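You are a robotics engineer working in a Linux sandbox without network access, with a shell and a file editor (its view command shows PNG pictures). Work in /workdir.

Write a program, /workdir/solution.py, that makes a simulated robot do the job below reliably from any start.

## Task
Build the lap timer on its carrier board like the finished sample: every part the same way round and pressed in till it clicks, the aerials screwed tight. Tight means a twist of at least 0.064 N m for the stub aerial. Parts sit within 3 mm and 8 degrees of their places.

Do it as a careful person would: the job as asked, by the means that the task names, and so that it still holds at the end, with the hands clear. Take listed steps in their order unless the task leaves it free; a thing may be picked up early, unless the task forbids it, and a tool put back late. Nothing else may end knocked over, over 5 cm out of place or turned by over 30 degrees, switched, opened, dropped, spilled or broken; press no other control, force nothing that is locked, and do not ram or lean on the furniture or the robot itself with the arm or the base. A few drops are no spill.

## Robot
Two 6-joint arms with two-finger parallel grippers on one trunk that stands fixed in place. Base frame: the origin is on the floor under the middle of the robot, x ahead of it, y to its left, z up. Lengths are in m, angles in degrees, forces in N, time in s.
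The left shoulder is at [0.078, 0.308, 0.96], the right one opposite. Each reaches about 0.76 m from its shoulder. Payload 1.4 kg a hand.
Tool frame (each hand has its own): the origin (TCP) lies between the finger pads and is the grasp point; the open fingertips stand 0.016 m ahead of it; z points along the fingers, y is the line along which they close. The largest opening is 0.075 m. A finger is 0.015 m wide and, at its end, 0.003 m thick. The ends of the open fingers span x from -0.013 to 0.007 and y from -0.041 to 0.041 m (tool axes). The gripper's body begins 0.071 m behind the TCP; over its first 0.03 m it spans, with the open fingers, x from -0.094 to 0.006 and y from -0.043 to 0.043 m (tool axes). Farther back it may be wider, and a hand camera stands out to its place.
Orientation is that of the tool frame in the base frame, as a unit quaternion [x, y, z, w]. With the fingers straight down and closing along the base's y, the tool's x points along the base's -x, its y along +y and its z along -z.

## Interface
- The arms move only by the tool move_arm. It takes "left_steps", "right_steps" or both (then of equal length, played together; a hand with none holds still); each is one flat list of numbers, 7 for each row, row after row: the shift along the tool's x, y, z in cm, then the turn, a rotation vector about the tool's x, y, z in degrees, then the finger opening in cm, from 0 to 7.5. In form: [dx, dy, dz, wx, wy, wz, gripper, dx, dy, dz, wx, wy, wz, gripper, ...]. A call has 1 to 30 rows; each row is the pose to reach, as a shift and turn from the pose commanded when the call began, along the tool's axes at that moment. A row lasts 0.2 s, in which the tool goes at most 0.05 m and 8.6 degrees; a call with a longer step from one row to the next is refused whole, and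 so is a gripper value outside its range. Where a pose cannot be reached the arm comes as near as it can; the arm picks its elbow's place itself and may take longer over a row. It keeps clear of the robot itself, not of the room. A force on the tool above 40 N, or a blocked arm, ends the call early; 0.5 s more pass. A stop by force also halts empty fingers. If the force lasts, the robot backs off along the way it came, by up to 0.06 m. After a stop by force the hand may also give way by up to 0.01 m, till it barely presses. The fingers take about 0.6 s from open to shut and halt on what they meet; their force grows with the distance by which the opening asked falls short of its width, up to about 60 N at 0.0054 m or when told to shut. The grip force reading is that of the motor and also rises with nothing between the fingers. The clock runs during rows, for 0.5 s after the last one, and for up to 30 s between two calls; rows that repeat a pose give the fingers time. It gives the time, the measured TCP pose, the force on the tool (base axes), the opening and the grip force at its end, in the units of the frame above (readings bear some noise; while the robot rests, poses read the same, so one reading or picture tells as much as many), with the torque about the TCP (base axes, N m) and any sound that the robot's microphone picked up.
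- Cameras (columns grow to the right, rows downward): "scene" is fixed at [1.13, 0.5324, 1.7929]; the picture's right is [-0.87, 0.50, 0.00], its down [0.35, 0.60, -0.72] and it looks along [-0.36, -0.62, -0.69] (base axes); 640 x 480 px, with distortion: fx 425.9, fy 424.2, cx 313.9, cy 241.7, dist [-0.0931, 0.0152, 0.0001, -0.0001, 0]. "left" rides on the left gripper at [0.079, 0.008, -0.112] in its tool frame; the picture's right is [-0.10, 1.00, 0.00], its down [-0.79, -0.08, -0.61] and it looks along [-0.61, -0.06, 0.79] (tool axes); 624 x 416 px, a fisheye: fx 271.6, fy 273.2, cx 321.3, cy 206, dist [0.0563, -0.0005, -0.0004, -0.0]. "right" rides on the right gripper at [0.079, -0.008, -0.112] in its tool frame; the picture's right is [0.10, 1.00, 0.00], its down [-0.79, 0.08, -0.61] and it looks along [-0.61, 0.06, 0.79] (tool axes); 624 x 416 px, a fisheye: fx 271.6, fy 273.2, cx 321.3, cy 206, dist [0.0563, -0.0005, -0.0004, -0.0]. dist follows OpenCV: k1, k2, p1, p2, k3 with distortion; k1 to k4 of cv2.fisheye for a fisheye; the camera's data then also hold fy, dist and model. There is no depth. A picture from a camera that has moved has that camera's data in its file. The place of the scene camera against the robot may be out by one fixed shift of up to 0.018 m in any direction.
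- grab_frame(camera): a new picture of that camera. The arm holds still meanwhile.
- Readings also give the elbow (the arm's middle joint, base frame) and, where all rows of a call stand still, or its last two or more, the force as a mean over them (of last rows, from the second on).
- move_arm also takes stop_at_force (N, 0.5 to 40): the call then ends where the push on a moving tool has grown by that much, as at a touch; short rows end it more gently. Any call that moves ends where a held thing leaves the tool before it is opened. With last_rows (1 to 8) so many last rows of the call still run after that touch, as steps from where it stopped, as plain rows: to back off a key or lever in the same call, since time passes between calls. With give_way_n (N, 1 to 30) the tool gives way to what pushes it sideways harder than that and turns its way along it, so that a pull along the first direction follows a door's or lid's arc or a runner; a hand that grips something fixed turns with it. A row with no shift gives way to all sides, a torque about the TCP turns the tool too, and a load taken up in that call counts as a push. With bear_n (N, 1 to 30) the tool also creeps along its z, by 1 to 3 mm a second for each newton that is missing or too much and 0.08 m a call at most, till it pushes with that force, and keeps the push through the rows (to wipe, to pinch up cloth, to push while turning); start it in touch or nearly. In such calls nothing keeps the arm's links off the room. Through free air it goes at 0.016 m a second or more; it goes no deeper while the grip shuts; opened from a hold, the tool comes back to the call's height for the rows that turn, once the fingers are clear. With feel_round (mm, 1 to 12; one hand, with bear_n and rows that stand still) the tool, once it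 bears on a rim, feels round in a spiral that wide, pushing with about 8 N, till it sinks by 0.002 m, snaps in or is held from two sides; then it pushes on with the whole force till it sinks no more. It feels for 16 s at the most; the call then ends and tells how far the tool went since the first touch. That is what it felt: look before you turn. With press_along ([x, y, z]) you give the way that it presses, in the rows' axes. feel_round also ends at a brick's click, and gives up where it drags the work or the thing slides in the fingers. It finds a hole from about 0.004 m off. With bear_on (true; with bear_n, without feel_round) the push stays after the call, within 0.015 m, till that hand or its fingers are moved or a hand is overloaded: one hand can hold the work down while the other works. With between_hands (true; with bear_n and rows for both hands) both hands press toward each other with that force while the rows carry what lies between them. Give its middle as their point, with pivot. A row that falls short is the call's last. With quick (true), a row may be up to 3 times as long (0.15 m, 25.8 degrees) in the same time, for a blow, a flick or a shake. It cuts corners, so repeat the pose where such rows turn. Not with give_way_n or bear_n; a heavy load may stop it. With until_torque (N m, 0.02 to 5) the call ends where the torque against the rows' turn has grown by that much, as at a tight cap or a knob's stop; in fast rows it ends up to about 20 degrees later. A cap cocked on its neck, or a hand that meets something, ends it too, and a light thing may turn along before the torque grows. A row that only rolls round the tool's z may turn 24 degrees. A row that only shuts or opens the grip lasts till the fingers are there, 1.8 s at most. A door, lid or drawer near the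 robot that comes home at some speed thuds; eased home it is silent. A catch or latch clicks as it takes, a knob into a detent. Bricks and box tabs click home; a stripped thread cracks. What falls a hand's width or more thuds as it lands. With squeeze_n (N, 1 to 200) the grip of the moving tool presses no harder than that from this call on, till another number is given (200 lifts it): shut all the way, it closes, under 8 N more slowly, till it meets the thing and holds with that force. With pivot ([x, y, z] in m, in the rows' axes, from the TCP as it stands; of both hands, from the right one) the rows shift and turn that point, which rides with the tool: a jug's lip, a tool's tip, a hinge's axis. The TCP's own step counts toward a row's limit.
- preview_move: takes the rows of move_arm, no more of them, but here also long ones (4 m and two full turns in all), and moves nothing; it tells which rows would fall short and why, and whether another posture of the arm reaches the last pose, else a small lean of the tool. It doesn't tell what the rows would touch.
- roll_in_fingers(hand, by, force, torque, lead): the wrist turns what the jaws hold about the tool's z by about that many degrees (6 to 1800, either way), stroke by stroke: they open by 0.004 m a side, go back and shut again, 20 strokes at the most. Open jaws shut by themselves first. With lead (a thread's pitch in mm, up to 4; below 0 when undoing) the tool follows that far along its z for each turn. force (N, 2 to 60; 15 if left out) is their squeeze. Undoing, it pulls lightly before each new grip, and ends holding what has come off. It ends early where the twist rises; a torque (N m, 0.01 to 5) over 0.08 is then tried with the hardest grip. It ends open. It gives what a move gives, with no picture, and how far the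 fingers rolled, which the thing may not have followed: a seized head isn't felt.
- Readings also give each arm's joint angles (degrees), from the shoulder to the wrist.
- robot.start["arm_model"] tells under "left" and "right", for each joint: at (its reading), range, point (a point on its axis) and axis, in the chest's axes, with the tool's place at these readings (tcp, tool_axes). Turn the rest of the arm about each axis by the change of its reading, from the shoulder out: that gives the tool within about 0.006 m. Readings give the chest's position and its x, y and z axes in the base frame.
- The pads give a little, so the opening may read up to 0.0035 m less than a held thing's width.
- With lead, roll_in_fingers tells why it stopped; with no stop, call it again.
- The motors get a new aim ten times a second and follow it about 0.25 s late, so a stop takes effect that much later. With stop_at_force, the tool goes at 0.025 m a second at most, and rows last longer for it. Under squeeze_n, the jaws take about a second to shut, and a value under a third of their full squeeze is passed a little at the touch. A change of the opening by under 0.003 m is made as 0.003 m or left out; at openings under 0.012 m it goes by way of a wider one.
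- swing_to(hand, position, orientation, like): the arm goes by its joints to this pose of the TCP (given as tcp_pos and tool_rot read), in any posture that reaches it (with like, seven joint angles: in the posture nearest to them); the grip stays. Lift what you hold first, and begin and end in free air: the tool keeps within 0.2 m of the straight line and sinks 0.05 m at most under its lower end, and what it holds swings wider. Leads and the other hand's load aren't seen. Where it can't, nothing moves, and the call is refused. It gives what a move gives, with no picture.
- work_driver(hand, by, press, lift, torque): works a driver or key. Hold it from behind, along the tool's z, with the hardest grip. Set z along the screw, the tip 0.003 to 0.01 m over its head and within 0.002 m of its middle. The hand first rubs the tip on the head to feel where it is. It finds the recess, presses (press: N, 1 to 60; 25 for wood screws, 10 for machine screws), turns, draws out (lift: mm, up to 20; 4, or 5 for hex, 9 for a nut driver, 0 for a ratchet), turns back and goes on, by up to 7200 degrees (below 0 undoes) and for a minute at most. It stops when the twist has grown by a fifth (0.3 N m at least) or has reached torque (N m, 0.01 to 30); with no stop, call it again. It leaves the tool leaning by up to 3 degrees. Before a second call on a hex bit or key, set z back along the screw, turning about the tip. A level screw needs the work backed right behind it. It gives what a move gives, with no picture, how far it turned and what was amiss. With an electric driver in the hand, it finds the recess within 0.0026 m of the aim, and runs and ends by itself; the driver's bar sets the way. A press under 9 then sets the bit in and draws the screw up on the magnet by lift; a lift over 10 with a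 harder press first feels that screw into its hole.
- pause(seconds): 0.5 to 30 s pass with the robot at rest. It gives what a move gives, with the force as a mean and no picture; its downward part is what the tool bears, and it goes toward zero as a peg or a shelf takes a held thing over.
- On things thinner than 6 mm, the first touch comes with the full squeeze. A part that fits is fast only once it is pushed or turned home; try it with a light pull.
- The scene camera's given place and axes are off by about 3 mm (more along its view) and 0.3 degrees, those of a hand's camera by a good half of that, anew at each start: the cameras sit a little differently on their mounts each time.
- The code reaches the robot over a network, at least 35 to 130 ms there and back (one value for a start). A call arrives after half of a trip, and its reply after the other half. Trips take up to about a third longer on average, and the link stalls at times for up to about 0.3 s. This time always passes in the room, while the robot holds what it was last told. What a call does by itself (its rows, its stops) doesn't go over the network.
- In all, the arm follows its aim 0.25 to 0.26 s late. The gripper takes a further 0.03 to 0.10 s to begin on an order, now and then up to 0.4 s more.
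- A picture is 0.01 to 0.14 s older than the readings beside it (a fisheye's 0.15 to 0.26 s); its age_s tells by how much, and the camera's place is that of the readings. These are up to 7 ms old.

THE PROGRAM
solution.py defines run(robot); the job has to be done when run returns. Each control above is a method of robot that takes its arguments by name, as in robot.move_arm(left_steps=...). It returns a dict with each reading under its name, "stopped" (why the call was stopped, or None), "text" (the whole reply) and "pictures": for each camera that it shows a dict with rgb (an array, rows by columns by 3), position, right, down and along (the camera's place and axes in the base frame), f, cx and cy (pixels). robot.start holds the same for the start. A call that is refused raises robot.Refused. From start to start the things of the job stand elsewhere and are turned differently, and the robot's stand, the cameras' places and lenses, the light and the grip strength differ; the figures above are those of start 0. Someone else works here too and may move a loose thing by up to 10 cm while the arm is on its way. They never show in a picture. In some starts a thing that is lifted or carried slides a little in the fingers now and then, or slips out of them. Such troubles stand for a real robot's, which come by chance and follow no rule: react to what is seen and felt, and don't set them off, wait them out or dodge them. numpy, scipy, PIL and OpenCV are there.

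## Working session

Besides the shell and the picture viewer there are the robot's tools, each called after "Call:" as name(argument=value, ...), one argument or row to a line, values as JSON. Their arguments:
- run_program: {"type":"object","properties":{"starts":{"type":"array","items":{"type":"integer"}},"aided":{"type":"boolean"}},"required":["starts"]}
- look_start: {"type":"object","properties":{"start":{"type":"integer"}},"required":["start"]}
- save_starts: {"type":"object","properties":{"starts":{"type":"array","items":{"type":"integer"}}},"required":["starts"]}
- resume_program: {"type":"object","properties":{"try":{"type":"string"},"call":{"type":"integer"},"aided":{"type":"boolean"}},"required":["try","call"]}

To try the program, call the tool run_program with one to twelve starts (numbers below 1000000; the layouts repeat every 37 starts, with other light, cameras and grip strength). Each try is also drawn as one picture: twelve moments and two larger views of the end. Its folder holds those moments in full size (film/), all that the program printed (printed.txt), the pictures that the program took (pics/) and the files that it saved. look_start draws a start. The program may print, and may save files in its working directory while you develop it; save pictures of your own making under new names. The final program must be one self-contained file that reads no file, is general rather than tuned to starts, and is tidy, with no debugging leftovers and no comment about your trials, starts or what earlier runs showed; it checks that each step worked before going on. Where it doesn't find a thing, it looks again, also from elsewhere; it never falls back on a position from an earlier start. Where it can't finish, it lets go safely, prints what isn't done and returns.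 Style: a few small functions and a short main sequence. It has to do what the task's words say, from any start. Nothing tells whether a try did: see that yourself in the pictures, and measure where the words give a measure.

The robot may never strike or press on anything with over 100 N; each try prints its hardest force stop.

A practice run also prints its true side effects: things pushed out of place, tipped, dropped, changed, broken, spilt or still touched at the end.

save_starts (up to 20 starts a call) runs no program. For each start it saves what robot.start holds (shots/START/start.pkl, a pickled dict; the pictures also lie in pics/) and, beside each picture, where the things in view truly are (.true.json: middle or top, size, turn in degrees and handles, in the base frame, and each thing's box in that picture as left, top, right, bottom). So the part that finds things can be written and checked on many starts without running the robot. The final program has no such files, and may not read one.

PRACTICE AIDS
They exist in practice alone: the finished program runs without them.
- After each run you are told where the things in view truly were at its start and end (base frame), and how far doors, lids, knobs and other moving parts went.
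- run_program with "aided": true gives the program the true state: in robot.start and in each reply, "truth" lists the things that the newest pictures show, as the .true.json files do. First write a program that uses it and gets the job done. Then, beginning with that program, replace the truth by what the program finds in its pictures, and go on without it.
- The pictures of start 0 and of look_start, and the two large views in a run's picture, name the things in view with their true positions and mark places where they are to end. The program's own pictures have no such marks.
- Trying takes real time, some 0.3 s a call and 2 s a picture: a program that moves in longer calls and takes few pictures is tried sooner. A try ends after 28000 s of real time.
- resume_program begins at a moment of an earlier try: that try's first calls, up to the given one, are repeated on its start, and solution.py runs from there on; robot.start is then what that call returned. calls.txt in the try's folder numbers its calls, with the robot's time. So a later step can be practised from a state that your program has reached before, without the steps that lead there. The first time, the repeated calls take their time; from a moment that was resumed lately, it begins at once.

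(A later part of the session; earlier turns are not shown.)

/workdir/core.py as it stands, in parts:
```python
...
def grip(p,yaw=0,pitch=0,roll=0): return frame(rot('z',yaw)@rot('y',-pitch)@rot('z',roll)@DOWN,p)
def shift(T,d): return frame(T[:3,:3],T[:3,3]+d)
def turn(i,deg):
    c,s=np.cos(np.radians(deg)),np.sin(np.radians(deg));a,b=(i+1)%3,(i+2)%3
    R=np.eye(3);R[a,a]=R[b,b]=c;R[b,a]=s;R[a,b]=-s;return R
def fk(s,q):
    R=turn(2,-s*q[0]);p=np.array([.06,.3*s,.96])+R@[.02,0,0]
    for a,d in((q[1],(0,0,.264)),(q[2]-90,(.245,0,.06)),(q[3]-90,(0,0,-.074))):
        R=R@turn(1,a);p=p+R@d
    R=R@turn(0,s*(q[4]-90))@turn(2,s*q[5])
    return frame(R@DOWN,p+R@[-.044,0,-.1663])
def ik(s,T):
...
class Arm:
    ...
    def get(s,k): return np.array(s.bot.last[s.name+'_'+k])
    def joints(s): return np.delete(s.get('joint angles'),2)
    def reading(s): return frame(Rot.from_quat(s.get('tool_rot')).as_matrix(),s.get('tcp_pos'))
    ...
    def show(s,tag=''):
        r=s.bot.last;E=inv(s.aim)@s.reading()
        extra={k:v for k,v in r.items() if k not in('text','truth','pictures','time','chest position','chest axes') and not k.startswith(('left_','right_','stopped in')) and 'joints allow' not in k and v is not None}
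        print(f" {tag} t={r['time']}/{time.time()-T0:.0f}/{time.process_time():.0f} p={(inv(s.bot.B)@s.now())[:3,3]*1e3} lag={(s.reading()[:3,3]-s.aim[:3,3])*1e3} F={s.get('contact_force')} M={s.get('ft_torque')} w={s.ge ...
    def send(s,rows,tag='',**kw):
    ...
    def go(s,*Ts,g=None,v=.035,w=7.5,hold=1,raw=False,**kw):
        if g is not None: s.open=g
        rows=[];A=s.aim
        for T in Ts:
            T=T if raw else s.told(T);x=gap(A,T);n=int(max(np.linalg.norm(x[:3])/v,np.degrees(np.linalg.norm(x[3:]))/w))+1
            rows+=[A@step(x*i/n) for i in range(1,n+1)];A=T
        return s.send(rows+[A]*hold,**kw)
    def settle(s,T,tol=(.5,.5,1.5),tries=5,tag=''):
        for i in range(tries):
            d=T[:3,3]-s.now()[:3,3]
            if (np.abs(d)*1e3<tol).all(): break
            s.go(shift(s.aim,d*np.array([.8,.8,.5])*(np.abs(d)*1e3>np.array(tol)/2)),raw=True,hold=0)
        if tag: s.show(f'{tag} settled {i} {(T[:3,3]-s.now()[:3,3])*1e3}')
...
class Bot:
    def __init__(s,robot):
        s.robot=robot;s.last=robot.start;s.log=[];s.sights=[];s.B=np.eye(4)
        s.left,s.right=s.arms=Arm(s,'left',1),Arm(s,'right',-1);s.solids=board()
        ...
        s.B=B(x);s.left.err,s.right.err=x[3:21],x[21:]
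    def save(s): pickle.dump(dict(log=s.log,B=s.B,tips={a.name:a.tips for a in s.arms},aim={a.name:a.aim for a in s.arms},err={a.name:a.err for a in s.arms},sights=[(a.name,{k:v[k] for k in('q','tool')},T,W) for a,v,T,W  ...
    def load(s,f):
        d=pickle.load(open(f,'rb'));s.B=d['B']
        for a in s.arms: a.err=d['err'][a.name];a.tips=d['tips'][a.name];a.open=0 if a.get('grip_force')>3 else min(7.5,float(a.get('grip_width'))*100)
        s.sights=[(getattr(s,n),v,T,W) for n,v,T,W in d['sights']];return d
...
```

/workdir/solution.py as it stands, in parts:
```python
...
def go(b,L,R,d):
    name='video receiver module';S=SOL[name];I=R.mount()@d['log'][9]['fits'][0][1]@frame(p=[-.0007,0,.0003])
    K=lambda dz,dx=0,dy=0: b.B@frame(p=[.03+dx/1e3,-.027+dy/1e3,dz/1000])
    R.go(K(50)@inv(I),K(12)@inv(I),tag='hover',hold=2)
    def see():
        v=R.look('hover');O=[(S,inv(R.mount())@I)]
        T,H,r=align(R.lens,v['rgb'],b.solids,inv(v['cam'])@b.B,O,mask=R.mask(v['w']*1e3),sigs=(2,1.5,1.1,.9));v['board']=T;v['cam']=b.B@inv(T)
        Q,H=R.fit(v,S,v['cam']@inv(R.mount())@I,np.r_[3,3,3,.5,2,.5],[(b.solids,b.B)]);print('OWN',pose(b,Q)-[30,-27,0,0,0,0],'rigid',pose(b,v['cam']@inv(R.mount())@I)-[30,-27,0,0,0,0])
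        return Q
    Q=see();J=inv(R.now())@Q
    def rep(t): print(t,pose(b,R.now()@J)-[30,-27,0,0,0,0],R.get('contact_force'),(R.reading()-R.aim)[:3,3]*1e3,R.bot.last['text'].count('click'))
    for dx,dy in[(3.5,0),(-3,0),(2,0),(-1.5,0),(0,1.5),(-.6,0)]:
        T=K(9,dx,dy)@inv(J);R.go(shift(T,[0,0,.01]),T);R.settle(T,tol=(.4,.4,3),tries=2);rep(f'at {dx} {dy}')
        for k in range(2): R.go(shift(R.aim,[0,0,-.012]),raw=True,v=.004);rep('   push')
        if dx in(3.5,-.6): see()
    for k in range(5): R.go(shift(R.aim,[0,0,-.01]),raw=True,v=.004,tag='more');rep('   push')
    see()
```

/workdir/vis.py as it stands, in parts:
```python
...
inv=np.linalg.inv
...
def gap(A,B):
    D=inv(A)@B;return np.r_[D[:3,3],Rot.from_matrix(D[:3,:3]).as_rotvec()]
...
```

Call:
resume_program(
  try="runs/007_start33",
  call=25,
)

```text
start 33: the program ran to its end; ended at 83 s after 38 calls; force stops 0; side effects: lt base is still touched; lt receiver3 is still touched; picture: runs/013_start33/film.png
truly, at the start (base frame, m): video receiver module middle [0.314, -0.233, 0.771], turned -94.0 degrees; video receiver module middle [0.358, -0.408, 0.774], turned 173.0 degrees; video receiver module middle [0.287, -0.142, 0.768], turned 138.0 degrees; video receiver module middle [0.456, -0.221, 0.768], turned -109.0 degrees; green processor module middle [0.317, -0.06, 0.768], turned 112.0 degrees; purple logger module middle [0.339, -0.112, 0.767], turned 141.0 degrees; blue display module middle [0.481, -0.159, 0.767], turned -42.0 degrees; red power module middle [0.321, -0.528, 0.768], turned -116.0 degrees; round buzzer middle [0.313, -0.37, 0.775], turned -96.0 degrees; yellow fuse middle [0.351, -0.474, 0.766], turned 56.0 degrees; round cell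 middle [0.388, 0.275, 0.779], turned 176.0 degrees; round cell middle [0.312, 0.124, 0.769], turned -21.0 degrees; stub aerial middle [0.449, 0.167, 0.776], turned 152.0 degrees; stub aerial middle [0.416, 0.173, 0.776], turned 37.0 degrees; stub aerial middle [0.385, 0.182, 0.776], turned 50.0 degrees; stub aerial middle [0.536, 0.223, 0.766], turned -5.0 degrees
truly, at the end (base frame, m): video receiver module middle [0.358, -0.408, 0.774], turned 173.0 degrees; video receiver module middle [0.49, -0.02, 0.783], turned -89.0 degrees; green processor module middle [0.317, -0.06, 0.768], turned 112.0 degrees; purple logger module middle [0.339, -0.112, 0.767], turned 141.0 degrees; blue display module middle [0.481, -0.159, 0.767], turned -42.0 degrees; red power module middle [0.321, -0.528, 0.768], turned -116.0 degrees; round buzzer middle [0.313, -0.37, 0.775], turned -96.0 degrees; yellow fuse middle [0.351, -0.474, 0.766], turned 56.0 degrees; round cell middle [0.388, 0.275, 0.779], turned 176.0 degrees; round cell middle [0.312, 0.124, 0.769], turned -21.0 degrees; stub aerial middle [0.449, 0.167, 0.776], turned 152.0 degrees; stub aerial middle [0.416, 0.173, 0.776], turned 37.0 degrees; stub aerial middle [0.385, 0.182, 0.776], turned 50.0 degrees; stub aerial middle [0.536, 0.223, 0.766], turned -5.0 degrees; red key cap middle [0.486, 0.2, 0.775], turned 106.0 degrees; green key cap middle [0.497, 0.291, 0.775], turned -8.0 degrees
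at -3 0 [-2.24  0.81 12.12 -0.16 -0.82  0.08] [ 0.2 -0.5  0.1] [ 1.44 -1.69  5.27] 0
   push [ 0.91  2.38  6.74  0.2  -1.5   0.01] [ 1.3 -0.1  3.8] [ 4.44 -0.19 11.77] 0
   push [ 1.03  2.49  6.    0.18 -1.5   0.12] [-1.5 -0.2  7.6] [ 4.54 -0.09 22.97] 0
at 2 0 [ 2.29 -0.02 10.51  0.04 -0.69  0.12] [ 4.2  2.9 -0.1] [0.74 0.74 4.93] 0
   push [ 1.14 -0.16  6.28  0.13 -0.58  0.26] [-0.6  0.1  2.7] [-0.36  0.54 12.73] 0
   push [ 1.27 -0.08  5.38  0.13 -0.58  0.25] [-1.1 -1.   8.8] [-0.26  0.64 23.83] 0
at -1.5 0 [-1.08 -0.09 10.81  0.02 -0.33  0.25] [-1.1 -1.2  0.2] [-0.56 -1.27  1.71] 0
   push [ 0.39  1.7   7.11  0.25 -0.69  0.28] [-0.2 -1.4  1.8] [0.84 0.43 9.91] 0
   push [ 0.43  1.36  5.63  0.14 -0.81  0.25] [-0.2 -0.8  7.8] [ 0.84  0.13 20.41] 0
at 0 1.5 [ 1.04  2.82 12.13  0.02 -0.56  0.24] [-3.8 -2.2  0.7] [-0.38 -0.19  2.97] 0
   push [ 3.38  2.38  6.9   0.3  -0.91  0.06] [-0.3 -0.5  5. ] [ 1.92 -0.69  9.67] 0
   push [ 4.82  4.55  6.54  0.5  -1.38  0.19] [-1.2 -1.1  6.5] [ 3.22  1.41 21.17] 0
at -0.6 0 [-0.48  0.16  9.78 -0.09 -0.33  0.23] [-2.7 -1.9  0.7] [-1.32 -0.57  0.7 ] 0
   push [ 2.37  2.22  6.98  0.39 -1.02  0.18] [0.1 1.1 3.5] [1.38 1.33 9.7 ] 0
   push [ 2.45  2.01  6.44  0.35 -1.02  0.3 ] [-0.8 -0.3  7.6] [ 1.48  1.13 21.2 ] 0
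OWN [ 2.27  2.12  7.28  0.57 -0.86  0.37] rigid [ 2.43  2.03  7.16  0.23 -0.79  0.18]
 more t=77.6/108/3 p=[ 25.75 -25.83  25.08] lag=[ 1.78  1.13 30.5 ] F=[-1.9 -1.8 12.3] M=[-0.02  0.05 -0.06] w=0.023 gf=26.2 
   push [ 2.71  1.98  5.74  0.24 -0.91  0.27] [-1.9 -1.8 12.3] [ 1.78  1.13 30.5 ] 0
 more t=79.0/112/3 p=[ 25.86 -25.93  24.6 ] lag=[ 1.88  1.03 40.  ] F=[-4.7 -2.7 15.7] M=[-0.09  0.1  -0.11] w=0.023 gf=26.0 
   push [ 2.82  1.88  5.25  0.22 -0.91  0.38] [-4.7 -2.7 15.7] [ 1.88  1.03 40.  ] 0
 more t=80.3/116/3 p=[ 25.65 -26.01  24.03] lag=[ 1.68  0.93 49.4 ] F=[-5.6 -1.6 19.3] M=[-0.13  0.07 -0.12] w=0.023 gf=25.6 
   push [ 2.64  1.81  4.7   0.19 -1.02  0.49] [-5.6 -1.6 19.3] [ 1.68  0.93 49.4 ] 0
 more t=81.7/119/3 p=[ 32.82 -21.84  20.44] lag=[ 9.08  5.13 55.6 ] F=[-7.5 -3.4 19.9] M=[-0.23 -0.12 -0.17] w=0.023 gf=26.9 
   push [10.47  6.13  1.37  0.65 -2.99  0.52] [-7.5 -3.4 19.9] [ 9.08  5.13 55.6 ] 0
 more t=83.1/122/3 p=[ 32.48 -21.41  20.1 ] lag=[ 8.78  5.53 65.2 ] F=[-11.5  -4.2  23.6] M=[-0.32 -0.12 -0.24] w=0.023 gf=26.5 
   push [10.17  6.45  1.04  0.32 -3.11  0.43] [-11.5  -4.2  23.6] [ 8.78  5.53 65.2 ] 0
OWN [ 9.63  6.65  4.64  0.12 -2.5   0.59] rigid [10.37  6.64  3.86  0.12 -3.23  0.42]
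```

```bash
cd /workdir && python3 - <<'E'
s=open('core.py').read()
s=s.replace("            s.aim=T\n","            s.aim=T;s.bot.moves.append(dict(h=s.name,rows=rows[k:k+30],kw=kw,read=s.reading(),q=s.joints(),F=s.get('contact_force'),M=s.get('ft_torque'),text=r['text']))\n")
s=s.replace("s.log=[];","s.log=[];s.moves=[];").replace("dict(log=s.log,","dict(log=s.log,moves=s.moves,")
open('core.py','w').write(s)
s=open('solution.py').read()
a=s.index("    for dx,dy in")
s=s[:a]+"""    dx,dy=1,2
    T=K(9,dx,dy)@inv(J);R.go(T);R.settle(T,tol=(.6,.6,3),tries=2);rep(f'at {dx} {dy}')
    down=[float(x) for x in R.aim[:3,:3].T@[0,0,-1]]
    R.go(R.aim,raw=True,hold=2,bear_n=25,feel_round=4,press_along=down,tag='feel');print(b.last['text']);rep('felt');see()
"""
open('solution.py','w').write(s)
E
```

```text
(no output)
```

Call:
resume_program(
  try="runs/007_start33",
  call=25,
)

```text
start 33: the program ran to its end; ended at 62 s after 6 calls; force stops 0; side effects: lt base is still touched; lt receiver3 is still touched; picture: runs/014_start33/film.png
truly, at the start (base frame, m): video receiver module middle [0.314, -0.233, 0.771], turned -94.0 degrees; video receiver module middle [0.358, -0.408, 0.774], turned 173.0 degrees; video receiver module middle [0.287, -0.142, 0.768], turned 138.0 degrees; video receiver module middle [0.456, -0.221, 0.768], turned -109.0 degrees; green processor module middle [0.317, -0.06, 0.768], turned 112.0 degrees; purple logger module middle [0.339, -0.112, 0.767], turned 141.0 degrees; blue display module middle [0.481, -0.159, 0.767], turned -42.0 degrees; red power module middle [0.321, -0.528, 0.768], turned -116.0 degrees; round buzzer middle [0.313, -0.37, 0.775], turned -96.0 degrees; yellow fuse middle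 [0.351, -0.474, 0.766], turned 56.0 degrees; round cell middle [0.388, 0.275, 0.779], turned 176.0 degrees; round cell middle [0.312, 0.124, 0.769], turned -21.0 degrees; stub aerial middle [0.449, 0.167, 0.776], turned 152.0 degrees; stub aerial middle [0.416, 0.173, 0.776], turned 37.0 degrees; stub aerial middle [0.385, 0.182, 0.776], turned 50.0 degrees; stub aerial middle [0.536, 0.223, 0.766], turned -5.0 degrees
truly, at the end (base frame, m): video receiver module middle [0.358, -0.408, 0.774], turned 173.0 degrees; video receiver module middle [0.489, -0.021, 0.782], turned -89.0 degrees; green processor module middle [0.317, -0.06, 0.768], turned 112.0 degrees; purple logger module middle [0.339, -0.112, 0.767], turned 141.0 degrees; blue display module middle [0.481, -0.159, 0.767], turned -42.0 degrees; red power module middle [0.321, -0.528, 0.768], turned -116.0 degrees; round buzzer middle [0.313, -0.37, 0.775], turned -96.0 degrees; yellow fuse middle [0.351, -0.474, 0.766], turned 56.0 degrees; round cell middle [0.388, 0.275, 0.779], turned 176.0 degrees; round cell middle [0.312, 0.124, 0.769], turned -21.0 degrees; stub aerial middle [0.449, 0.167, 0.776], turned 152.0 degrees; stub aerial middle [0.416, 0.173, 0.776], turned 37.0 degrees; stub aerial middle [0.385, 0.182, 0.776], turned 50.0 degrees; stub aerial middle [0.536, 0.223, 0.766], turned -5.0 degrees; red key cap middle [0.486, 0.2, 0.775], turned 106.0 degrees; green key cap middle [0.497, 0.291, 0.775], turned -8.0 degrees
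 hover t=41.3/8/1 p=[ 23.42 -26.11  35.17] lag=[0.34 0.84 4.06] F=[-1.2  0.  -0.6] M=[ 0.01  0.01 -0.02] w=0.023 gf=26.5 
OWN [ 0.27  1.25 15.62  0.28 -0.48  0.46] rigid [ 0.37  1.15 15.58  0.09 -0.53  0.31]
at 1 2 [ 1.17  2.61 11.84  0.47 -0.37  0.17] [ 0.  -0.2  3.6] [0.08 0.42 4.55] 0
 feel t=62.1/51/2 p=[ 31.93 -23.36  21.41] lag=[ 7.88  1.92 -5.95] F=[ 0.8  3.4 10.1] M=[-0.23 -0.12 -0.03] w=0.023 gf=26.6 {'the right tool went since the first touch': [0.0059, 0.0028, -0.004]}
time: 62.1
left_tcp_pos: [0.377, 0.3257, 0.9223]
left_tool_rot: [-0.018, 0.996, 0.008, 0.085]
left_contact_force: [0.4, 0.0, -0.1]
left_mean force: [0.64, -0.03, -0.2]
left_ft_torque: [0.02, -0.05, 0.01]
left_grip_width: 0.075
left_grip_force: 0.1
left_joint angles: [-4.2, 11.7, 0.0, 103.9, 54.6, 90.3, -2.1]
left_elbow: [0.1333, 0.305, 1.2181]
right_tcp_pos: [0.4827, -0.0268, 0.7895]
right_tool_rot: [0.002, 0.976, 0.03, 0.216]
right_contact_force: [0.8, 3.4, 10.1]
right_mean force: [-4.1, -1.38, 10.99]
right_ft_torque: [-0.23, -0.12, -0.03]
right_grip_width: 0.023
right_grip_force: 26.6
right_joint angles: [33.8, 48.1, 0.0, 81.4, 27.6, 100.8, 31.9]
right_elbow: [0.2398, -0.1791, 1.1361]
right joints allow a turn about the tool's z of: [80.0, -150.0]
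the right tool went since the first touch: [0.0059, 0.0028, -0.004]
chest position: [-0.0003, -0.0001, 0.9599]
chest axes: [[1.0, 0.0, 0.0003], [0.0, 1.0, 0.0], [-0.0003, 0.0, 1.0]]
felt [ 9.76  4.2   2.23  0.84 -3.36  0.47] [ 0.8  3.4 10.1] [0. 0. 0.] 0
OWN [ 8.84  5.65  3.85  0.88 -3.39  0.59] rigid [ 9.03  5.59  3.7   0.65 -3.33  0.39]
```

```bash
cd /workdir && cat > solution.py <<'E'
import sys; sys.path.insert(0,'/workdir')
from core import *
def run(robot):
    b=Bot(robot);L,R=b.arms;rng=np.random.default_rng(0);out=[]
    def swing(a,T):
        b.last=robot.swing_to(hand=a.name,position=T[:3,3].round(5).tolist(),orientation=Rot.from_matrix(T[:3,:3]).as_quat().tolist(),like=np.insert(ik(a.side,T)[0],2,0).tolist());a.aim=T;a.show('swing')
    def both(ql,qr,n,tag):
        kw={}
        for a,q in((L,ql),(R,qr)):
            q0=ik(a.side,a.aim)[0];f=[]
            for i in range(1,n+1):
                T=fk(a.side,q0+(q-q0)*i/n);D=inv(a.aim)@T;f+=[*(D[:3,3]*100),*Rot.from_matrix(D[:3,:3]).as_rotvec(degrees=True),0]
            kw[a.name+'_steps']=[float(x) for x in f];a.aim=T
        b.last=robot.move_arm(**kw)
        for a,q in((L,ql),(R,qr)): out.append(dict(h=a.name,tag=tag,cmd=q.copy(),read=a.reading(),q=a.joints(),F=a.get('contact_force'),M=a.get('ft_torque'),chest=b.last['chest position'],axes=b.last['chest axes'],stopped=b.last['stopped']))
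    for k,(PL,PR) in enumerate([(grip([.42,.2,.88],0,10),grip([.62,-.16,.86],0,35)),(grip([.66,.2,.86],0,42),grip([.47,-.14,.87],0,20))]):
        swing(L,PL);swing(R,PR);ql,qr=ik(1,PL)[0],ik(-1,PR)[0];both(ql,qr,1,f'{k}s')
        for js,sc in(([0,1,2],1),([3,4,5],2.5)):
            seq=[1.5]+[.05]*4+[.1]*3+[.3]*2+[-.15]*12+[-.5,-.05,-.05,-.05,.9,.1,.1,-1,-.1,.6,.6]
            for d in seq[:34 if sc==1 else 26]:
                for q,sg in((ql,[1,1,1]),(qr,[1,-1,1])): q[js]+=d*sc*np.array(sg)
                both(ql,qr,2,f'{k}{js[0]}')
    pickle.dump(out,open('id.pkl','wb'))
E
```

```text
(no output)
```

Call:
run_program(
  starts=[33,12],
)

```text
start 33: the program ran to its end; ended at 123 s after 124 calls; force stops 0; side effects: none; picture: runs/015_start33/film.png
truly, at the start (base frame, m): video receiver module middle [0.314, -0.233, 0.771], turned -94.0 degrees; video receiver module middle [0.358, -0.408, 0.774], turned 173.0 degrees; video receiver module middle [0.287, -0.142, 0.768], turned 138.0 degrees; video receiver module middle [0.456, -0.221, 0.768], turned -109.0 degrees; green processor module middle [0.317, -0.06, 0.768], turned 112.0 degrees; purple logger module middle [0.339, -0.112, 0.767], turned 141.0 degrees; blue display module middle [0.481, -0.159, 0.767], turned -42.0 degrees; red power module middle [0.321, -0.528, 0.768], turned -116.0 degrees; round buzzer middle [0.313, -0.37, 0.775], turned -96.0 degrees; yellow fuse middle [0.351, -0.474, 0.766], turned 56.0 degrees; round cell middle [0.388, 0.275, 0.779], turned 176.0 degrees; round cell middle [0.312, 0.124, 0.769], turned -21.0 degrees; stub aerial middle [0.449, 0.167, 0.776], turned 152.0 degrees; stub aerial middle [0.416, 0.173, 0.776], turned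 37.0 degrees; stub aerial middle [0.385, 0.182, 0.776], turned 50.0 degrees; stub aerial middle [0.536, 0.223, 0.766], turned -5.0 degrees
truly, at the end (base frame, m): video receiver module middle [0.314, -0.233, 0.771], turned -94.0 degrees; video receiver module middle [0.358, -0.408, 0.774], turned 173.0 degrees; video receiver module middle [0.287, -0.142, 0.768], turned 138.0 degrees; video receiver module middle [0.456, -0.221, 0.768], turned -109.0 degrees; green processor module middle [0.317, -0.06, 0.768], turned 112.0 degrees; purple logger module middle [0.339, -0.112, 0.767], turned 141.0 degrees; blue display module middle [0.481, -0.159, 0.767], turned -42.0 degrees; red power module middle [0.321, -0.528, 0.768], turned -116.0 degrees; round buzzer middle [0.313, -0.37, 0.775], turned -96.0 degrees; yellow fuse middle [0.351, -0.474, 0.766], turned 56.0 degrees; round cell middle [0.388, 0.275, 0.779], turned 176.0 degrees; round cell middle [0.312, 0.124, 0.769], turned -21.0 degrees; stub aerial middle [0.449, 0.167, 0.776], turned 152.0 degrees; stub aerial middle [0.416, 0.173, 0.776], turned 37.0 degrees; stub aerial middle [0.385, 0.182, 0.776], turned 50.0 degrees; stub aerial middle [0.536, 0.223, 0.766], turned -5.0 degrees
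 swing t=1.6/3/1 p=[416.67 198.95 878.38] lag=[ 1.6 -2.4  1.8] F=[-7.9  1.2 -1. ] M=[-0.02 -0.01 -0.06] w=0.075 gf=0.1 
 swing t=2.8/5/1 p=[ 611.97 -162.17  851.  ] lag=[-2.4 -0.6 -2.9] F=[-0.8 -0.5  1.2] M=[-0.02  0.13  0.05] w=0.075 gf=0.1 
 swing t=62.8/100/1 p=[653.73 200.72 855.32] lag=[-0.4 -0.4  2.4] F=[-14.1   1.1  -0.7] M=[-0.02 -0.03  0.04] w=0.0 gf=41.7 
 swing t=63.8/102/1 p=[ 465.25 -141.15  864.28] lag=[ 0.5  1.  -1.5] F=[ 8.5  2.5 -1.2] M=[-0.02  0.07  0.02] w=0.0 gf=36.0

start 12: the program ran to its end; ended at 122 s after 124 calls; force stops 0; side effects: none; picture: runs/015_start12/film.png
truly, at the start (base frame, m): video receiver module middle [0.59, -0.13, 0.774], turned -165.0 degrees; video receiver module middle [0.521, -0.368, 0.774], turned -14.0 degrees; video receiver module middle [0.468, 0.063, 0.768], turned 123.0 degrees; video receiver module middle [0.459, -0.158, 0.771], turned 113.0 degrees; green processor module middle [0.513, -0.288, 0.774], turned 26.0 degrees; purple logger module middle [0.458, -0.01, 0.767], turned 80.0 degrees; blue display module middle [0.492, -0.428, 0.767], turned 150.0 degrees; red power module middle [0.496, -0.066, 0.768], turned -118.0 degrees; round buzzer middle [0.435, -0.228, 0.769], turned -105.0 degrees; yellow fuse middle [0.493, -0.11, 0.772], turned -84.0 degrees; round cell middle [0.585, 0.285, 0.781], turned -90.0 degrees; round cell middle [0.513, 0.351, 0.779], turned 11.0 degrees; stub aerial middle [0.568, 0.367, 0.776], turned -32.0 degrees; stub aerial middle [0.563, 0.224, 0.776], turned 35.0 degrees; stub aerial middle [0.475, 0.202, 0.776], turned 16.0 degrees; stub aerial middle [0.566, 0.177, 0.766], turned -107.0 degrees
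truly, at the end (base frame, m): video receiver module middle [0.59, -0.13, 0.774], turned -165.0 degrees; video receiver module middle [0.521, -0.368, 0.774], turned -14.0 degrees; video receiver module middle [0.468, 0.063, 0.768], turned 123.0 degrees; video receiver module middle [0.459, -0.158, 0.771], turned 113.0 degrees; green processor module middle [0.513, -0.288, 0.774], turned 26.0 degrees; purple logger module middle [0.458, -0.01, 0.767], turned 80.0 degrees; blue display module middle [0.492, -0.428, 0.767], turned 150.0 degrees; red power module middle [0.496, -0.066, 0.768], turned -118.0 degrees; round buzzer middle [0.435, -0.228, 0.769], turned -105.0 degrees; yellow fuse middle [0.493, -0.11, 0.772], turned -84.0 degrees; round cell middle [0.585, 0.285, 0.781], turned -90.0 degrees; round cell middle [0.513, 0.351, 0.779], turned 11.0 degrees; stub aerial middle [0.568, 0.367, 0.776], turned -32.0 degrees; stub aerial middle [0.563, 0.224, 0.776], turned 35.0 degrees; stub aerial middle [0.475, 0.202, 0.776], turned 16.0 degrees; stub aerial middle [0.566, 0.177, 0.766], turned -107.0 degrees
 swing t=1.7/3/1 p=[416.78 198.54 878.78] lag=[ 1.7 -2.8  2.2] F=[-3.4 -0.3  0.1] M=[ 0.    0.02 -0.06] w=0.075 gf=0.1 
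 swing t=3.0/5/1 p=[ 612.73 -152.74  855.89] lag=[-1.7  8.9  2.1] F=[-12.2  -2.2  -0.9] M=[ 0.06 -0.03  0.11] w=0.075 gf=0.0 
 swing t=63.2/98/1 p=[653.51 199.74 853.63] lag=[-0.6 -1.4  0.7] F=[-10.    1.8   0.6] M=[0.07 0.05 0.01] w=0.0 gf=44.4 
 swing t=64.3/100/1 p=[ 465.15 -141.24  864.08] lag=[ 0.4  0.9 -1.7] F=[8.7 3.5 0.6] M=[-0.03  0.01  0.06] w=0.0 gf=44.3
```

```bash
cd /workdir; ls runs; ls -la --time-style=full-iso runs/015*/ runs/016*/ | grep -v "^total"
```

```text
003_start0
004_start33
005_start33
006_start33
007_start33
008_start33
009_start33
010_start33
011_start33
012_start33
013_start33
014_start33
015_start12
015_start33
runs/015_start12/:
drwxr-xr-x  4 agent agent    4096 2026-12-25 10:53:44.519279326 +0000 .
drwxr-xr-x 16 agent agent    4096 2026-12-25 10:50:42.575287497 +0000 ..
-rw-r--r--  1 agent agent    2387 1970-01-01 00:00:00.000000000 +0000 calls.txt
drwxr-xr-x  2 agent agent    4096 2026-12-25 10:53:44.511279326 +0000 film
-rw-r--r--  1 agent agent 1333678 1970-01-01 00:00:00.000000000 +0000 film.png
-rw-r--r--  1 agent agent  126152 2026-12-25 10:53:32.063279885 +0000 id.pkl
drwxr-xr-x  2 agent agent    4096 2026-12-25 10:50:43.167853773 +0000 pics
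-rw-r--r--  1 agent agent     489 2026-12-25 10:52:23.520990247 +0000 printed.txt
-rw-r--r--  1 agent agent    1572 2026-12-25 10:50:42.581015348 +0000 solution.py

runs/015_start33/:
drwxr-xr-x  4 agent agent    4096 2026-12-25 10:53:48.443279149 +0000 .
drwxr-xr-x 16 agent agent    4096 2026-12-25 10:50:42.575287497 +0000 ..
-rw-r--r--  1 agent agent    2387 1970-01-01 00:00:00.000000000 +0000 calls.txt
drwxr-xr-x  2 agent agent    4096 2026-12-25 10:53:48.439279150 +0000 film
-rw-r--r--  1 agent agent 1476258 1970-01-01 00:00:00.000000000 +0000 film.png
-rw-r--r--  1 agent agent  126152 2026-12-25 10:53:36.520233431 +0000 id.pkl
drwxr-xr-x  2 agent agent    4096 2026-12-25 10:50:43.009613669 +0000 pics
-rw-r--r--  1 agent agent     493 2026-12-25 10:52:25.385984701 +0000 printed.txt
-rw-r--r--  1 agent agent    1572 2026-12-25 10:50:42.345507961 +0000 solution.pyls: cannot access 'runs/016*/': No such file or directory
```

```bash
cd /workdir && cat > t9.py <<'E'
from core import *
def refine_q(side,read,q):
    def res(x):
        g=gap(fk(side,x),read);return np.r_[g[:3]*1e3/.03,np.degrees(g[3:])/.033,(x-q)/.029]
    r=least_squares(res,q);return r.x,r.fun
try:
    import matplotlib;print('mpl')
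except Exception: print('no mpl')
im=np.full((8*170,6*260,3),255,np.uint8);row=0
for st in(33,12):
    D=pickle.load(open(f'runs/015_start{st}/id.pkl','rb'))
    print([d['chest'] for d in D[:8:2]])
    for h,side in(('left',1),('right',-1)):
        for k in'01':
            S=[d for d in D if d['h']==h and d['tag'][0]==k];X=[refine_q(side,d['read'],d['q']) for d in S];Q=np.array([x[0] for x in X]);C=np.array([d['cmd'] for d in S])
            print(st,h,k,C[0],'res',np.array([x[1] for x in X]).std(0).mean().round(2),np.array([x[1] for x in X]).mean(0)[:6],'lag max',(C-Q).max(0),'min',(C-Q).min(0))
            for j in range(6):
                sl=slice(0,35) if j<3 else slice(34,None);sc=1 if j<3 else 2.5;c=C[sl,j];q=Q[sl,j];m=(c.max()+c.min())/2
                P=np.c_[j*260+130+(c-m)*80/sc,row*170+85-(c-q)*80/sc].round().astype(np.int32)
                cv2.line(im,(j*260,row*170+85),(j*260+250,row*170+85),(200,200,200));cv2.polylines(im,[P],False,(255,0,0))
                for p in P: cv2.circle(im,tuple(map(int,p)),2,(0,0,255),-1)
            row+=1
cv2.imwrite('v/m.png',im)
E
python3 t9.py
```

```text
no mpl
[[-0.0001, -0.0001, 0.9599], [-0.0001, -0.0001, 0.9599], [-0.0001, -0.0001, 0.9599], [-0.0001, -0.0001, 0.9599]]
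33 left 0 [14.95 25.57 95.2  49.56 92.57 14.74] res 0.84 [-0.02 -0.03  0.03  0.08  0.01 -0.18] lag max [0.23 0.39 0.27 0.49 0.29 0.42] min [-0.18 -0.52 -0.36 -0.44 -0.39 -0.38]
33 left 1 [10.86 54.13 60.19 24.19 97.24  8.11] res 0.79 [-0.02 -0.04  0.03 -0.17 -0.06  0.  ] lag max [0.32 0.64 0.76 0.44 0.58 0.38] min [-0.16 -0.55 -0.68 -0.73 -0.35 -0.29]
33 right 0 [15.62 52.4  60.08 33.52 98.89 12.9 ] res 0.81 [-0.13  0.05  0.07  0.3   0.59 -0.01] lag max [0.17 0.84 0.52 0.59 0.35 0.42] min [-0.24 -0.61 -1.04 -0.66 -0.49 -0.36]
33 right 1 [22.08 32.11 88.27 40.98 97.39 20.86] res 0.76 [ 0.   -0.01 -0.07  0.25  0.17 -0.08] lag max [0.23 0.29 0.53 0.58 0.4  0.22] min [-0.26 -0.72 -0.45 -0.44 -0.31 -0.46]
[[0.0001, -0.0002, 0.96], [0.0001, -0.0002, 0.96], [0.0001, -0.0002, 0.96], [0.0001, -0.0002, 0.96]]
12 left 0 [14.95 25.57 95.2  49.56 92.57 14.74] res 0.75 [-0.02  0.02  0.03  0.22  0.01 -0.07] lag max [0.36 0.38 0.4  0.57 0.3  0.38] min [-0.28 -0.49 -0.37 -0.43 -0.41 -0.37]
12 left 1 [10.86 54.13 60.19 24.19 97.24  8.11] res 0.81 [ 0.04 -0.03 -0.05 -0.15  0.01 -0.15] lag max [0.2  0.49 0.61 0.67 0.61 0.46] min [-0.24 -0.69 -0.55 -0.73 -0.39 -0.38]
12 right 0 [15.62 52.4  60.08 33.52 98.89 12.9 ] res 0.78 [ 0.01  0.    0.02 -0.02 -0.21  0.14] lag max [0.27 0.64 0.66 0.54 0.19 0.28] min [-0.25 -0.51 -0.78 -0.71 -0.48 -0.53]
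12 right 1 [22.08 32.11 88.27 40.98 97.39 20.86] res 0.76 [ 0.04 -0.03 -0.01  0.06 -0.19 -0.07] lag max [0.26 0.27 0.91 0.48 0.34 0.28] min [-0.35 -0.8  -0.34 -0.5  -0.35 -0.58]
```

View /workdir/v/m.png

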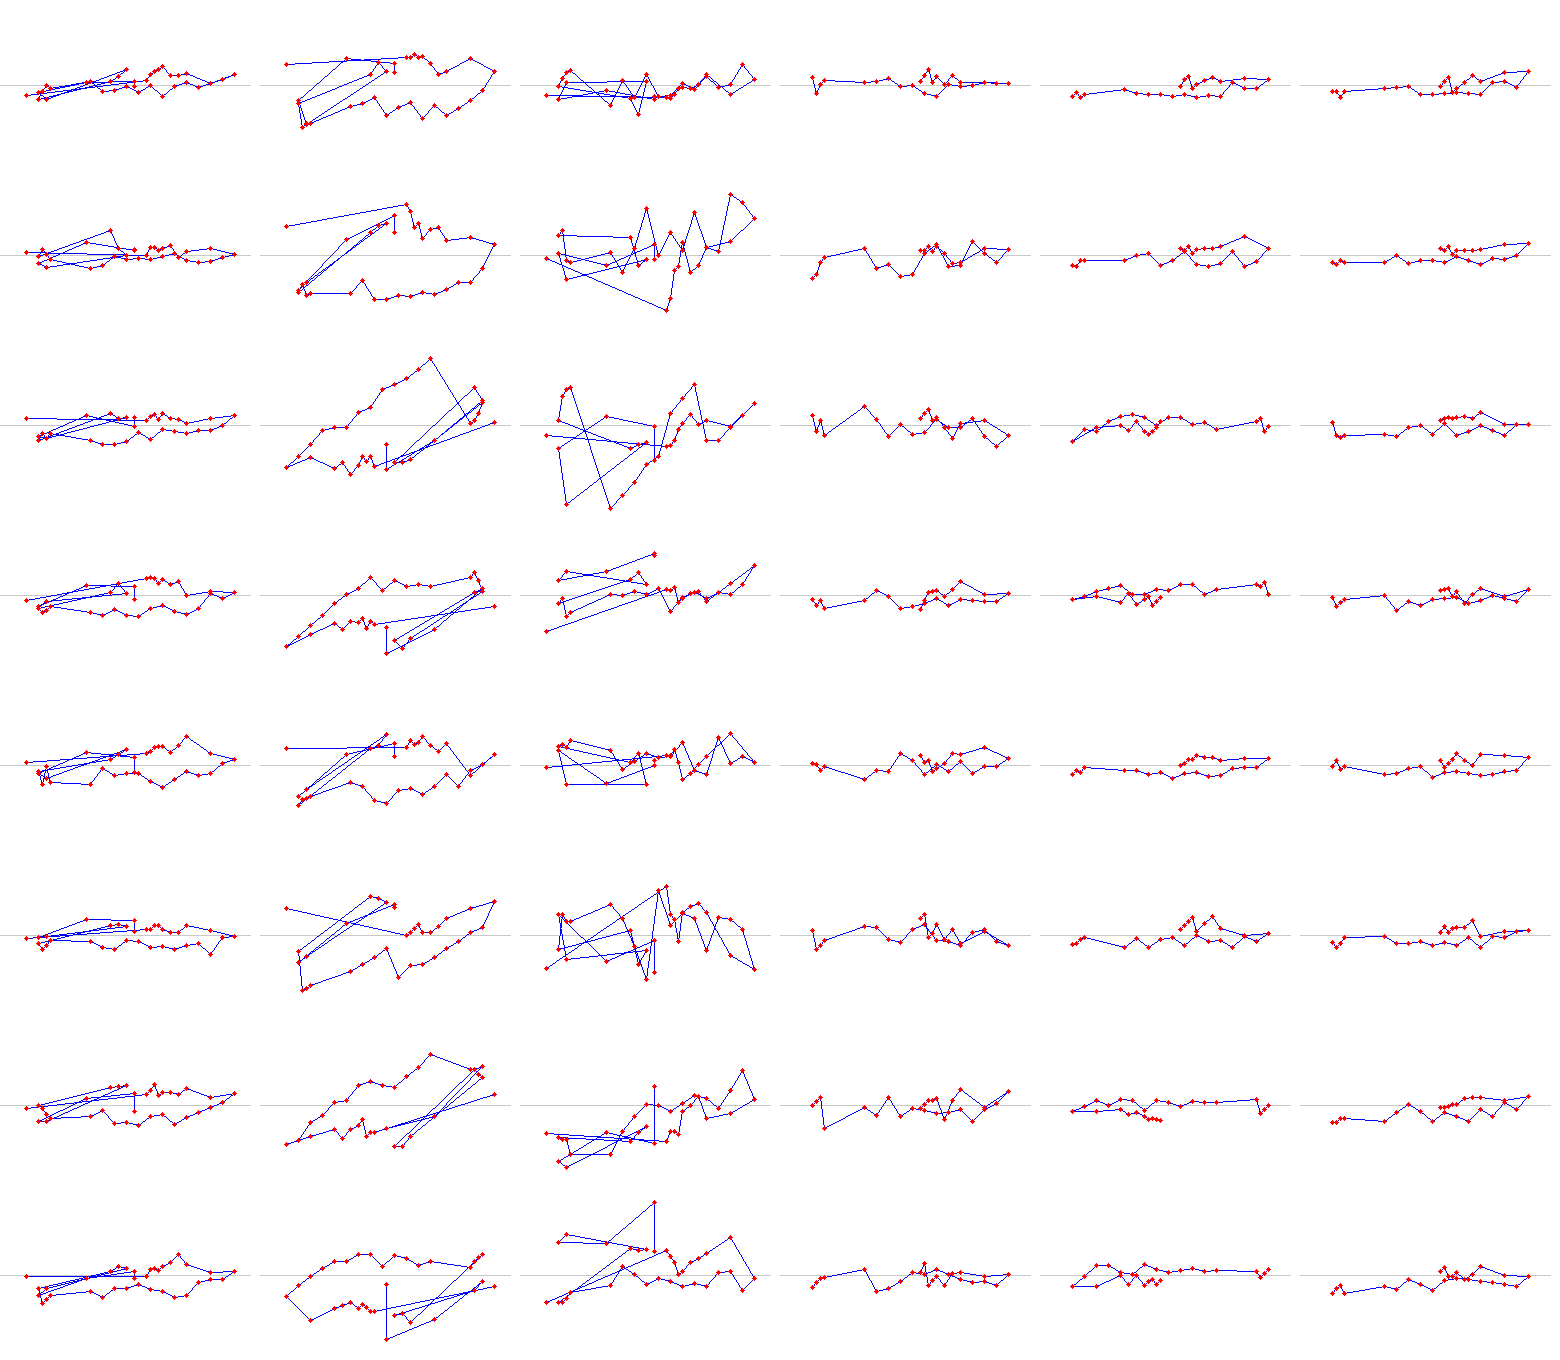

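```bash
cd /workdir && cat > t10.py <<'E'
from core import *
def refine_q(side,read,q):
    def res(x):
        g=gap(fk(side,x),read);return np.r_[g[:3]*1e3/.03,np.degrees(g[3:])/.033,(x-q)/.029]
    return least_squares(res,q).x
D=pickle.load(open(f'runs/015_start33/id.pkl','rb'))
for h,side,k in(('right',-1,'0'),):
    S=[d for d in D if d['h']==h and d['tag'][0]==k];c0=S[0]['cmd']
    for d in S[:48]:
        q=refine_q(side,d['read'],d['q']);az=-side*q[0];Rz=turn(2,-az)
        print((d['cmd']-c0)[:4],(q-c0),'lag r,t,z',Rz@(d['read']-fk(side,d['cmd']))[:3,3]*1e3,'F',(Rz@d['F']).round(1))
E
python3 t10.py
```

```text
[0. 0. 0. 0.] [-0.09 -0.04  0.13 -0.13 -0.07  0.01] lag r,t,z [ 0.01 -0.73 -0.2 ] F [ 0.8  0.5 -0.4]
[ 1.5 -1.5  1.5  0. ] [ 1.44 -0.99  1.76 -0.29 -0.07  0.3 ] lag r,t,z [-0.84 -0.21 -6.02] F [-8.9  0.1 -0.3]
[ 1.55 -1.55  1.55  0.  ] [ 1.44 -1.16  1.8  -0.24 -0.08  0.24] lag r,t,z [-0.81 -0.68 -4.9 ] F [ 1.9 -0.6 -0.7]
[ 1.6 -1.6  1.6  0. ] [ 1.46 -1.15  1.79 -0.25 -0.08 -0.18] lag r,t,z [-0.7  -1.28 -5.08] F [ 1.9 -0.8 -0.7]
[ 1.65 -1.65  1.65  0.  ] [ 1.58 -1.26  1.7  -0.15 -0.05 -0.15] lag r,t,z [-0.35 -0.69 -3.86] F [12.5 -0.7 -0.7]
[ 1.7 -1.7  1.7  0. ] [ 1.55 -1.19  1.68 -0.13 -0.07 -0.2 ] lag r,t,z [-0.3  -1.48 -4.53] F [ 2.2  0.3 -1. ]
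[ 1.8 -1.8  1.8  0. ] [ 1.71 -1.19  1.67 -0.06  0.   -0.13] lag r,t,z [-0.2  -0.96 -4.99] F [ 0.5 -0.4 -0.2]
[ 1.9 -1.9  1.9  0. ] [ 1.82 -1.43  1.88 -0.02  0.02 -0.09] lag r,t,z [-0.65 -0.89 -4.35] F [-4.5 -0.9  0.6]
[ 2. -2.  2.  0.] [ 1.98 -1.47  1.94 -0.01  0.12  0.02] lag r,t,z [-0.59 -0.57 -4.7 ] F [ 0.7 -0.4 -1.5]
[ 2.3 -2.3  2.3  0. ] [ 2.21 -1.9   2.31 -0.02 -0.23 -0.03] lag r,t,z [-0.62 -0.24 -3.96] F [-7.  -0.4 -1.5]
[ 2.6 -2.6  2.6  0. ] [ 2.48 -2.07  2.33 -0.   -0.05  0.1 ] lag r,t,z [ 0.39 -0.98 -3.42] F [ 0.9 -1.4 -0.5]
[ 2.45 -2.45  2.45  0.  ] [ 2.45 -2.06  2.33 -0.01 -0.05  0.09] lag r,t,z [-0.01  0.2  -2.99] F [ 2.7 -0.2 -0.3]
[ 2.3 -2.3  2.3  0. ] [ 2.36 -2.06  2.32 -0.02 -0.06  0.1 ] lag r,t,z [-0.38  0.84 -2.46] F [2.2 0.1 0.2]
[ 2.15 -2.15  2.15  0.  ] [ 2.22 -2.09  2.33  0.01 -0.06 -0.02] lag r,t,z [-0.96  0.81 -1.73] F [ 0.6 -1.2 -0.2]
[ 2. -2.  2.  0.] [ 2.1  -1.98  2.19  0.05 -0.08 -0.12] lag r,t,z [-1.09  1.17 -1.5 ] F [-2.6  0.2 -0.1]
[ 1.85 -1.85  1.85  0.  ] [ 1.92 -1.82  1.34  0.63  0.02  0.17] lag r,t,z [-0.1   0.75  1.73] F [-2.6  0.2 -0.1]
[ 1.7 -1.7  1.7  0. ] [ 1.75 -1.86  1.36  0.41  0.01  0.08] lag r,t,z [0.23 0.56 2.87] F [11.   1.1  0.5]
[ 1.55 -1.55  1.55  0.  ] [ 1.72 -1.78  1.41  0.28  0.04  0.11] lag r,t,z [0.03 1.68 2.6 ] F [-0.4  0.5  0.8]
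[ 1.4 -1.4  1.4  0. ] [ 1.49 -1.85  1.79 -0.23 -0.02 -0.04] lag r,t,z [-0.13  0.91  2.34] F [8.2 1.2 1.4]
[ 1.25 -1.25  1.25  0.  ] [ 1.45 -1.77  1.74 -0.2  -0.02  0.  ] lag r,t,z [-0.51  2.09  2.38] F [-0.9  0.1  1.1]
[ 1.1 -1.1  1.1  0. ] [ 1.34 -1.69  1.82 -0.42  0.1   0.15] lag r,t,z [-0.58  2.24  2.11] F [-1.6 -0.2 -0.1]
[ 0.95 -0.95  0.95  0.  ] [ 1.19 -1.65  1.83 -0.58  0.14  0.17] lag r,t,z [-0.52  2.15  2.45] F [-3.9  0.   0.6]
[ 0.8 -0.8  0.8  0. ] [ 0.99 -1.64  1.84 -0.58  0.04  0.09] lag r,t,z [-1.04  1.81  2.8 ] F [-2.6  0.3 -0.5]
[ 0.3 -0.3  0.3  0. ] [ 0.41 -0.32 -0.17  0.6   0.11  0.01] lag r,t,z [-0.14  0.77  2.11] F [ 3.1 -0.3  1.4]
[ 0.25 -0.25  0.25  0.  ] [ 0.41 -0.31 -0.2   0.55  0.12  0.01] lag r,t,z [0.05 1.29 2.39] F [-1.4  0.2  0.3]
[ 0.2 -0.2  0.2  0. ] [ 0.31 -0.35 -0.17  0.48  0.12  0.01] lag r,t,z [0.03 0.72 2.87] F [ 0.1  0.1 -0.3]
[ 0.15 -0.15  0.15  0.  ] [ 0.34 -0.43  0.09 -0.01  0.1   0.01] lag r,t,z [0.84 1.58 3.15] F [10.2  0.4  1.2]
[ 1.05 -1.05  1.05  0.  ] [ 0.9  -0.62  1.33 -0.21  0.02  0.04] lag r,t,z [-1.28 -1.58 -5.51] F [-2.8 -0.3 -1.2]
[ 1.15 -1.15  1.15  0.  ] [ 1.06 -0.68  1.38 -0.25  0.12  0.1 ] lag r,t,z [-0.91 -1.15 -5.47] F [-7.6 -0.4 -0.9]
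[ 1.25 -1.25  1.25  0.  ] [ 1.15 -0.79  1.47 -0.25  0.13  0.08] lag r,t,z [-0.8  -1.27 -5.32] F [ 1.6  0.1 -0.5]
[ 0.25 -0.25  0.25  0.  ] [ 0.41 -0.73  1.24 -0.5  -0.03  0.09] lag r,t,z [-1.68  1.78 -0.51] F [-3.9 -0.  -0.3]
[ 0.15 -0.15  0.15  0.  ] [ 0.29 -0.46  0.44 -0.28  0.01  0.01] lag r,t,z [0.37 1.4  1.75] F [-3.7 -0.6  0.2]
[ 0.75 -0.75  0.75  0.  ] [ 0.62 -0.56  0.63 -0.23  0.04 -0.17] lag r,t,z [ 1.02 -1.57 -0.72] F [ 3.4 -0.3 -0.1]
[ 1.35 -1.35  1.35  0.  ] [ 1.37 -0.8   1.37 -0.15  0.09 -0.02] lag r,t,z [-0.41 -0.11 -5.08] F [ 3.6 -0.4 -0.3]
[ 1.35 -1.35  1.35  3.75] [ 1.25 -1.11  1.78  3.55 -3.87  3.59] lag r,t,z [-1.68 -0.74 -4.47] F [-2.3 -0.  -1.8]
[ 1.35 -1.35  1.35  3.88] [ 1.32 -1.17  1.84  3.5  -3.8   3.67] lag r,t,z [-1.16 -0.68 -3.99] F [-0.8 -0.4 -1.5]
[ 1.35 -1.35  1.35  4.  ] [ 1.37 -1.14  1.84  3.51 -3.82  3.76] lag r,t,z [-0.8  -0.48 -4.11] F [-1.1  0.2  0.7]
[ 1.35 -1.35  1.35  4.12] [ 1.44 -1.22  1.78  3.97 -3.85  3.9 ] lag r,t,z [-1.65 -0.11 -3.44] F [-9.7 -0.4 -0.7]
[ 1.35 -1.35  1.35  4.25] [ 1.38 -1.25  1.72  4.01 -4.07  4.  ] lag r,t,z [-1.02 -0.41 -2.76] F [-1.2  0.9 -0.5]
[ 1.35 -1.35  1.35  4.5 ] [ 1.32 -1.17  1.21  4.55 -4.61  4.21] lag r,t,z [ 0.05 -0.21 -1.02] F [-5.1  0.5 -1.1]
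[ 1.35 -1.35  1.35  4.75] [ 1.4  -1.16  0.98  5.16 -4.58  4.52] lag r,t,z [-0.29 -0.2  -0.28] F [-9.  -1.  -0.2]
[ 1.35 -1.35  1.35  5.  ] [ 1.18 -1.27  1.19  4.93 -5.    4.58] lag r,t,z [ 0.82 -1.99  0.25] F [12.   0.1 -0.1]
[ 1.35 -1.35  1.35  5.75] [ 1.38 -1.24  1.32  5.6  -5.69  5.73] lag r,t,z [ 0.57  0.1  -0.62] F [ 1.2  0.1 -0.4]
[ 1.35 -1.35  1.35  6.5 ] [ 1.43 -1.1   0.84  6.8  -6.01  6.45] lag r,t,z [ 0.73 -0.64  0.13] F [-2.4  0.  -0.8]
[ 1.35 -1.35  1.35  6.12] [ 1.27 -1.12  0.83  6.79 -5.99  6.1 ] lag r,t,z [-0.68 -1.17 -0.08] F [-11.2   1.2  -0.1]
[ 1.35 -1.35  1.35  5.75] [ 1.45 -1.16  0.94  6.11 -5.56  6.08] lag r,t,z [0.21 0.63 0.08] F [ 0.9 -0.4  1. ]
[ 1.35 -1.35  1.35  5.38] [ 1.49 -1.32  1.59  5.14 -5.49  5.54] lag r,t,z [-0.25  1.8  -1.38] F [11.9 -0.1  0.1]
[ 1.35 -1.35  1.35  5.  ] [ 1.46 -1.27  1.31  5.06 -5.28  5.01] lag r,t,z [-0.2   1.87 -0.55] F [11.4 -0.6  0.4]
```

```bash
cd /workdir && cat > t11.py <<'E'
from core import *
def jac(side,q):
    T=fk(side,q);J=[]
    for d in np.eye(6)*1e-3:
        g=gap(T,fk(side,q+d));J.append(np.r_[T[:3,:3]@g[:3],T[:3,:3]@g[3:]]/np.radians(1e-3))
    return np.array(J).T
q=np.array([33.8,48.1,81.4,27.6,100.8,31.9]);T=fk(-1,q)
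for lag,F,M in[((1.78,1.13,30.5),(-1.9,-1.8,12.3),(-.02,.05,-.06)),((1.88,1.03,40),(-4.7,-2.7,15.7),(-.09,.1,-.11)),((1.68,.93,49.4),(-5.6,-1.6,19.3),(-.13,.07,-.12)),((8.78,5.53,65.2),(-11.5,-4.2,23.6),(-.32,-.12,-.24))]:
    dq=ik(-1,shift(T,-np.array(lag)/1e3))[0]-q;tau=-jac(-1,q).T@np.r_[F,M];print(dq,tau,tau/np.radians(dq))
E
python3 t11.py
cat > solution.py <<'E'
import sys; sys.path.insert(0,'/workdir')
from core import *
def run(robot):
    b=Bot(robot);L,R=b.arms
    T=grip([.56,-.16,.86],0,30);R.go(T,raw=True,g=0)
    def rep(t): print(t,(R.reading()-R.aim)[:3,3]*1e3,np.degrees(gap(R.aim,R.reading())[3:]),R.get('contact_force'),b.last.get('right_mean force'),b.last['time'])
    for k in range(5): R.send([R.aim]);rep('zero')
    for k in range(3): b.last=robot.pause(seconds=.5);rep('pause')
    for k in range(3): R.send([R.aim]*8);rep('zero8')
    for k in range(5): R.send([shift(R.aim,[0,0,1e-5])]);rep('tiny')
    for k in range(5): R.send([shift(R.aim,[0,0,2e-4])]);rep('.2')
    for k in range(6): R.go(shift(T,[0,0,.015]),T,raw=True,v=.004,hold=0);rep('updown')
    for k in range(6): R.go(shift(T,[0,0,.015]),T,raw=True,v=.004,hold=6);rep('updown hold')
    for k in range(6): R.go(shift(T,[0,0,.015]),T,raw=True,v=.004,hold=0,stop_at_force=35);rep('updown stop')
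    for k in range(6): R.go(shift(T,[0,0,.015]),T,raw=True,v=.004,hold=0,quick=True);rep('quick')
E
```

```text
[ 0.01  2.94  2.27 -5.21  0.    0.01] [ 0.3   5.45  2.58  0.07 -0.19 -0.  ] [ 2778.07   106.26    65.08    -0.76 -4470.04   -22.39]
[ 0.02  4.09  2.56 -6.64  0.01  0.02] [-0.03  6.53  2.5  -0.48 -0.14  0.01] [ -78.59   91.6    55.95    4.14 -866.55   23.42]
[ 0.02  5.31  2.66 -7.97  0.01  0.02] [-0.73  8.25  3.48 -0.29  0.02 -0.04] [-2131.63    89.03    75.04     2.12   173.49  -122.81]
[  0.04   5.84   5.99 -11.83   0.01   0.03] [-1.12  9.3   2.57 -1.49 -0.13  0.04] [-1798.54    91.19    24.56     7.23  -541.55    74.62]
```

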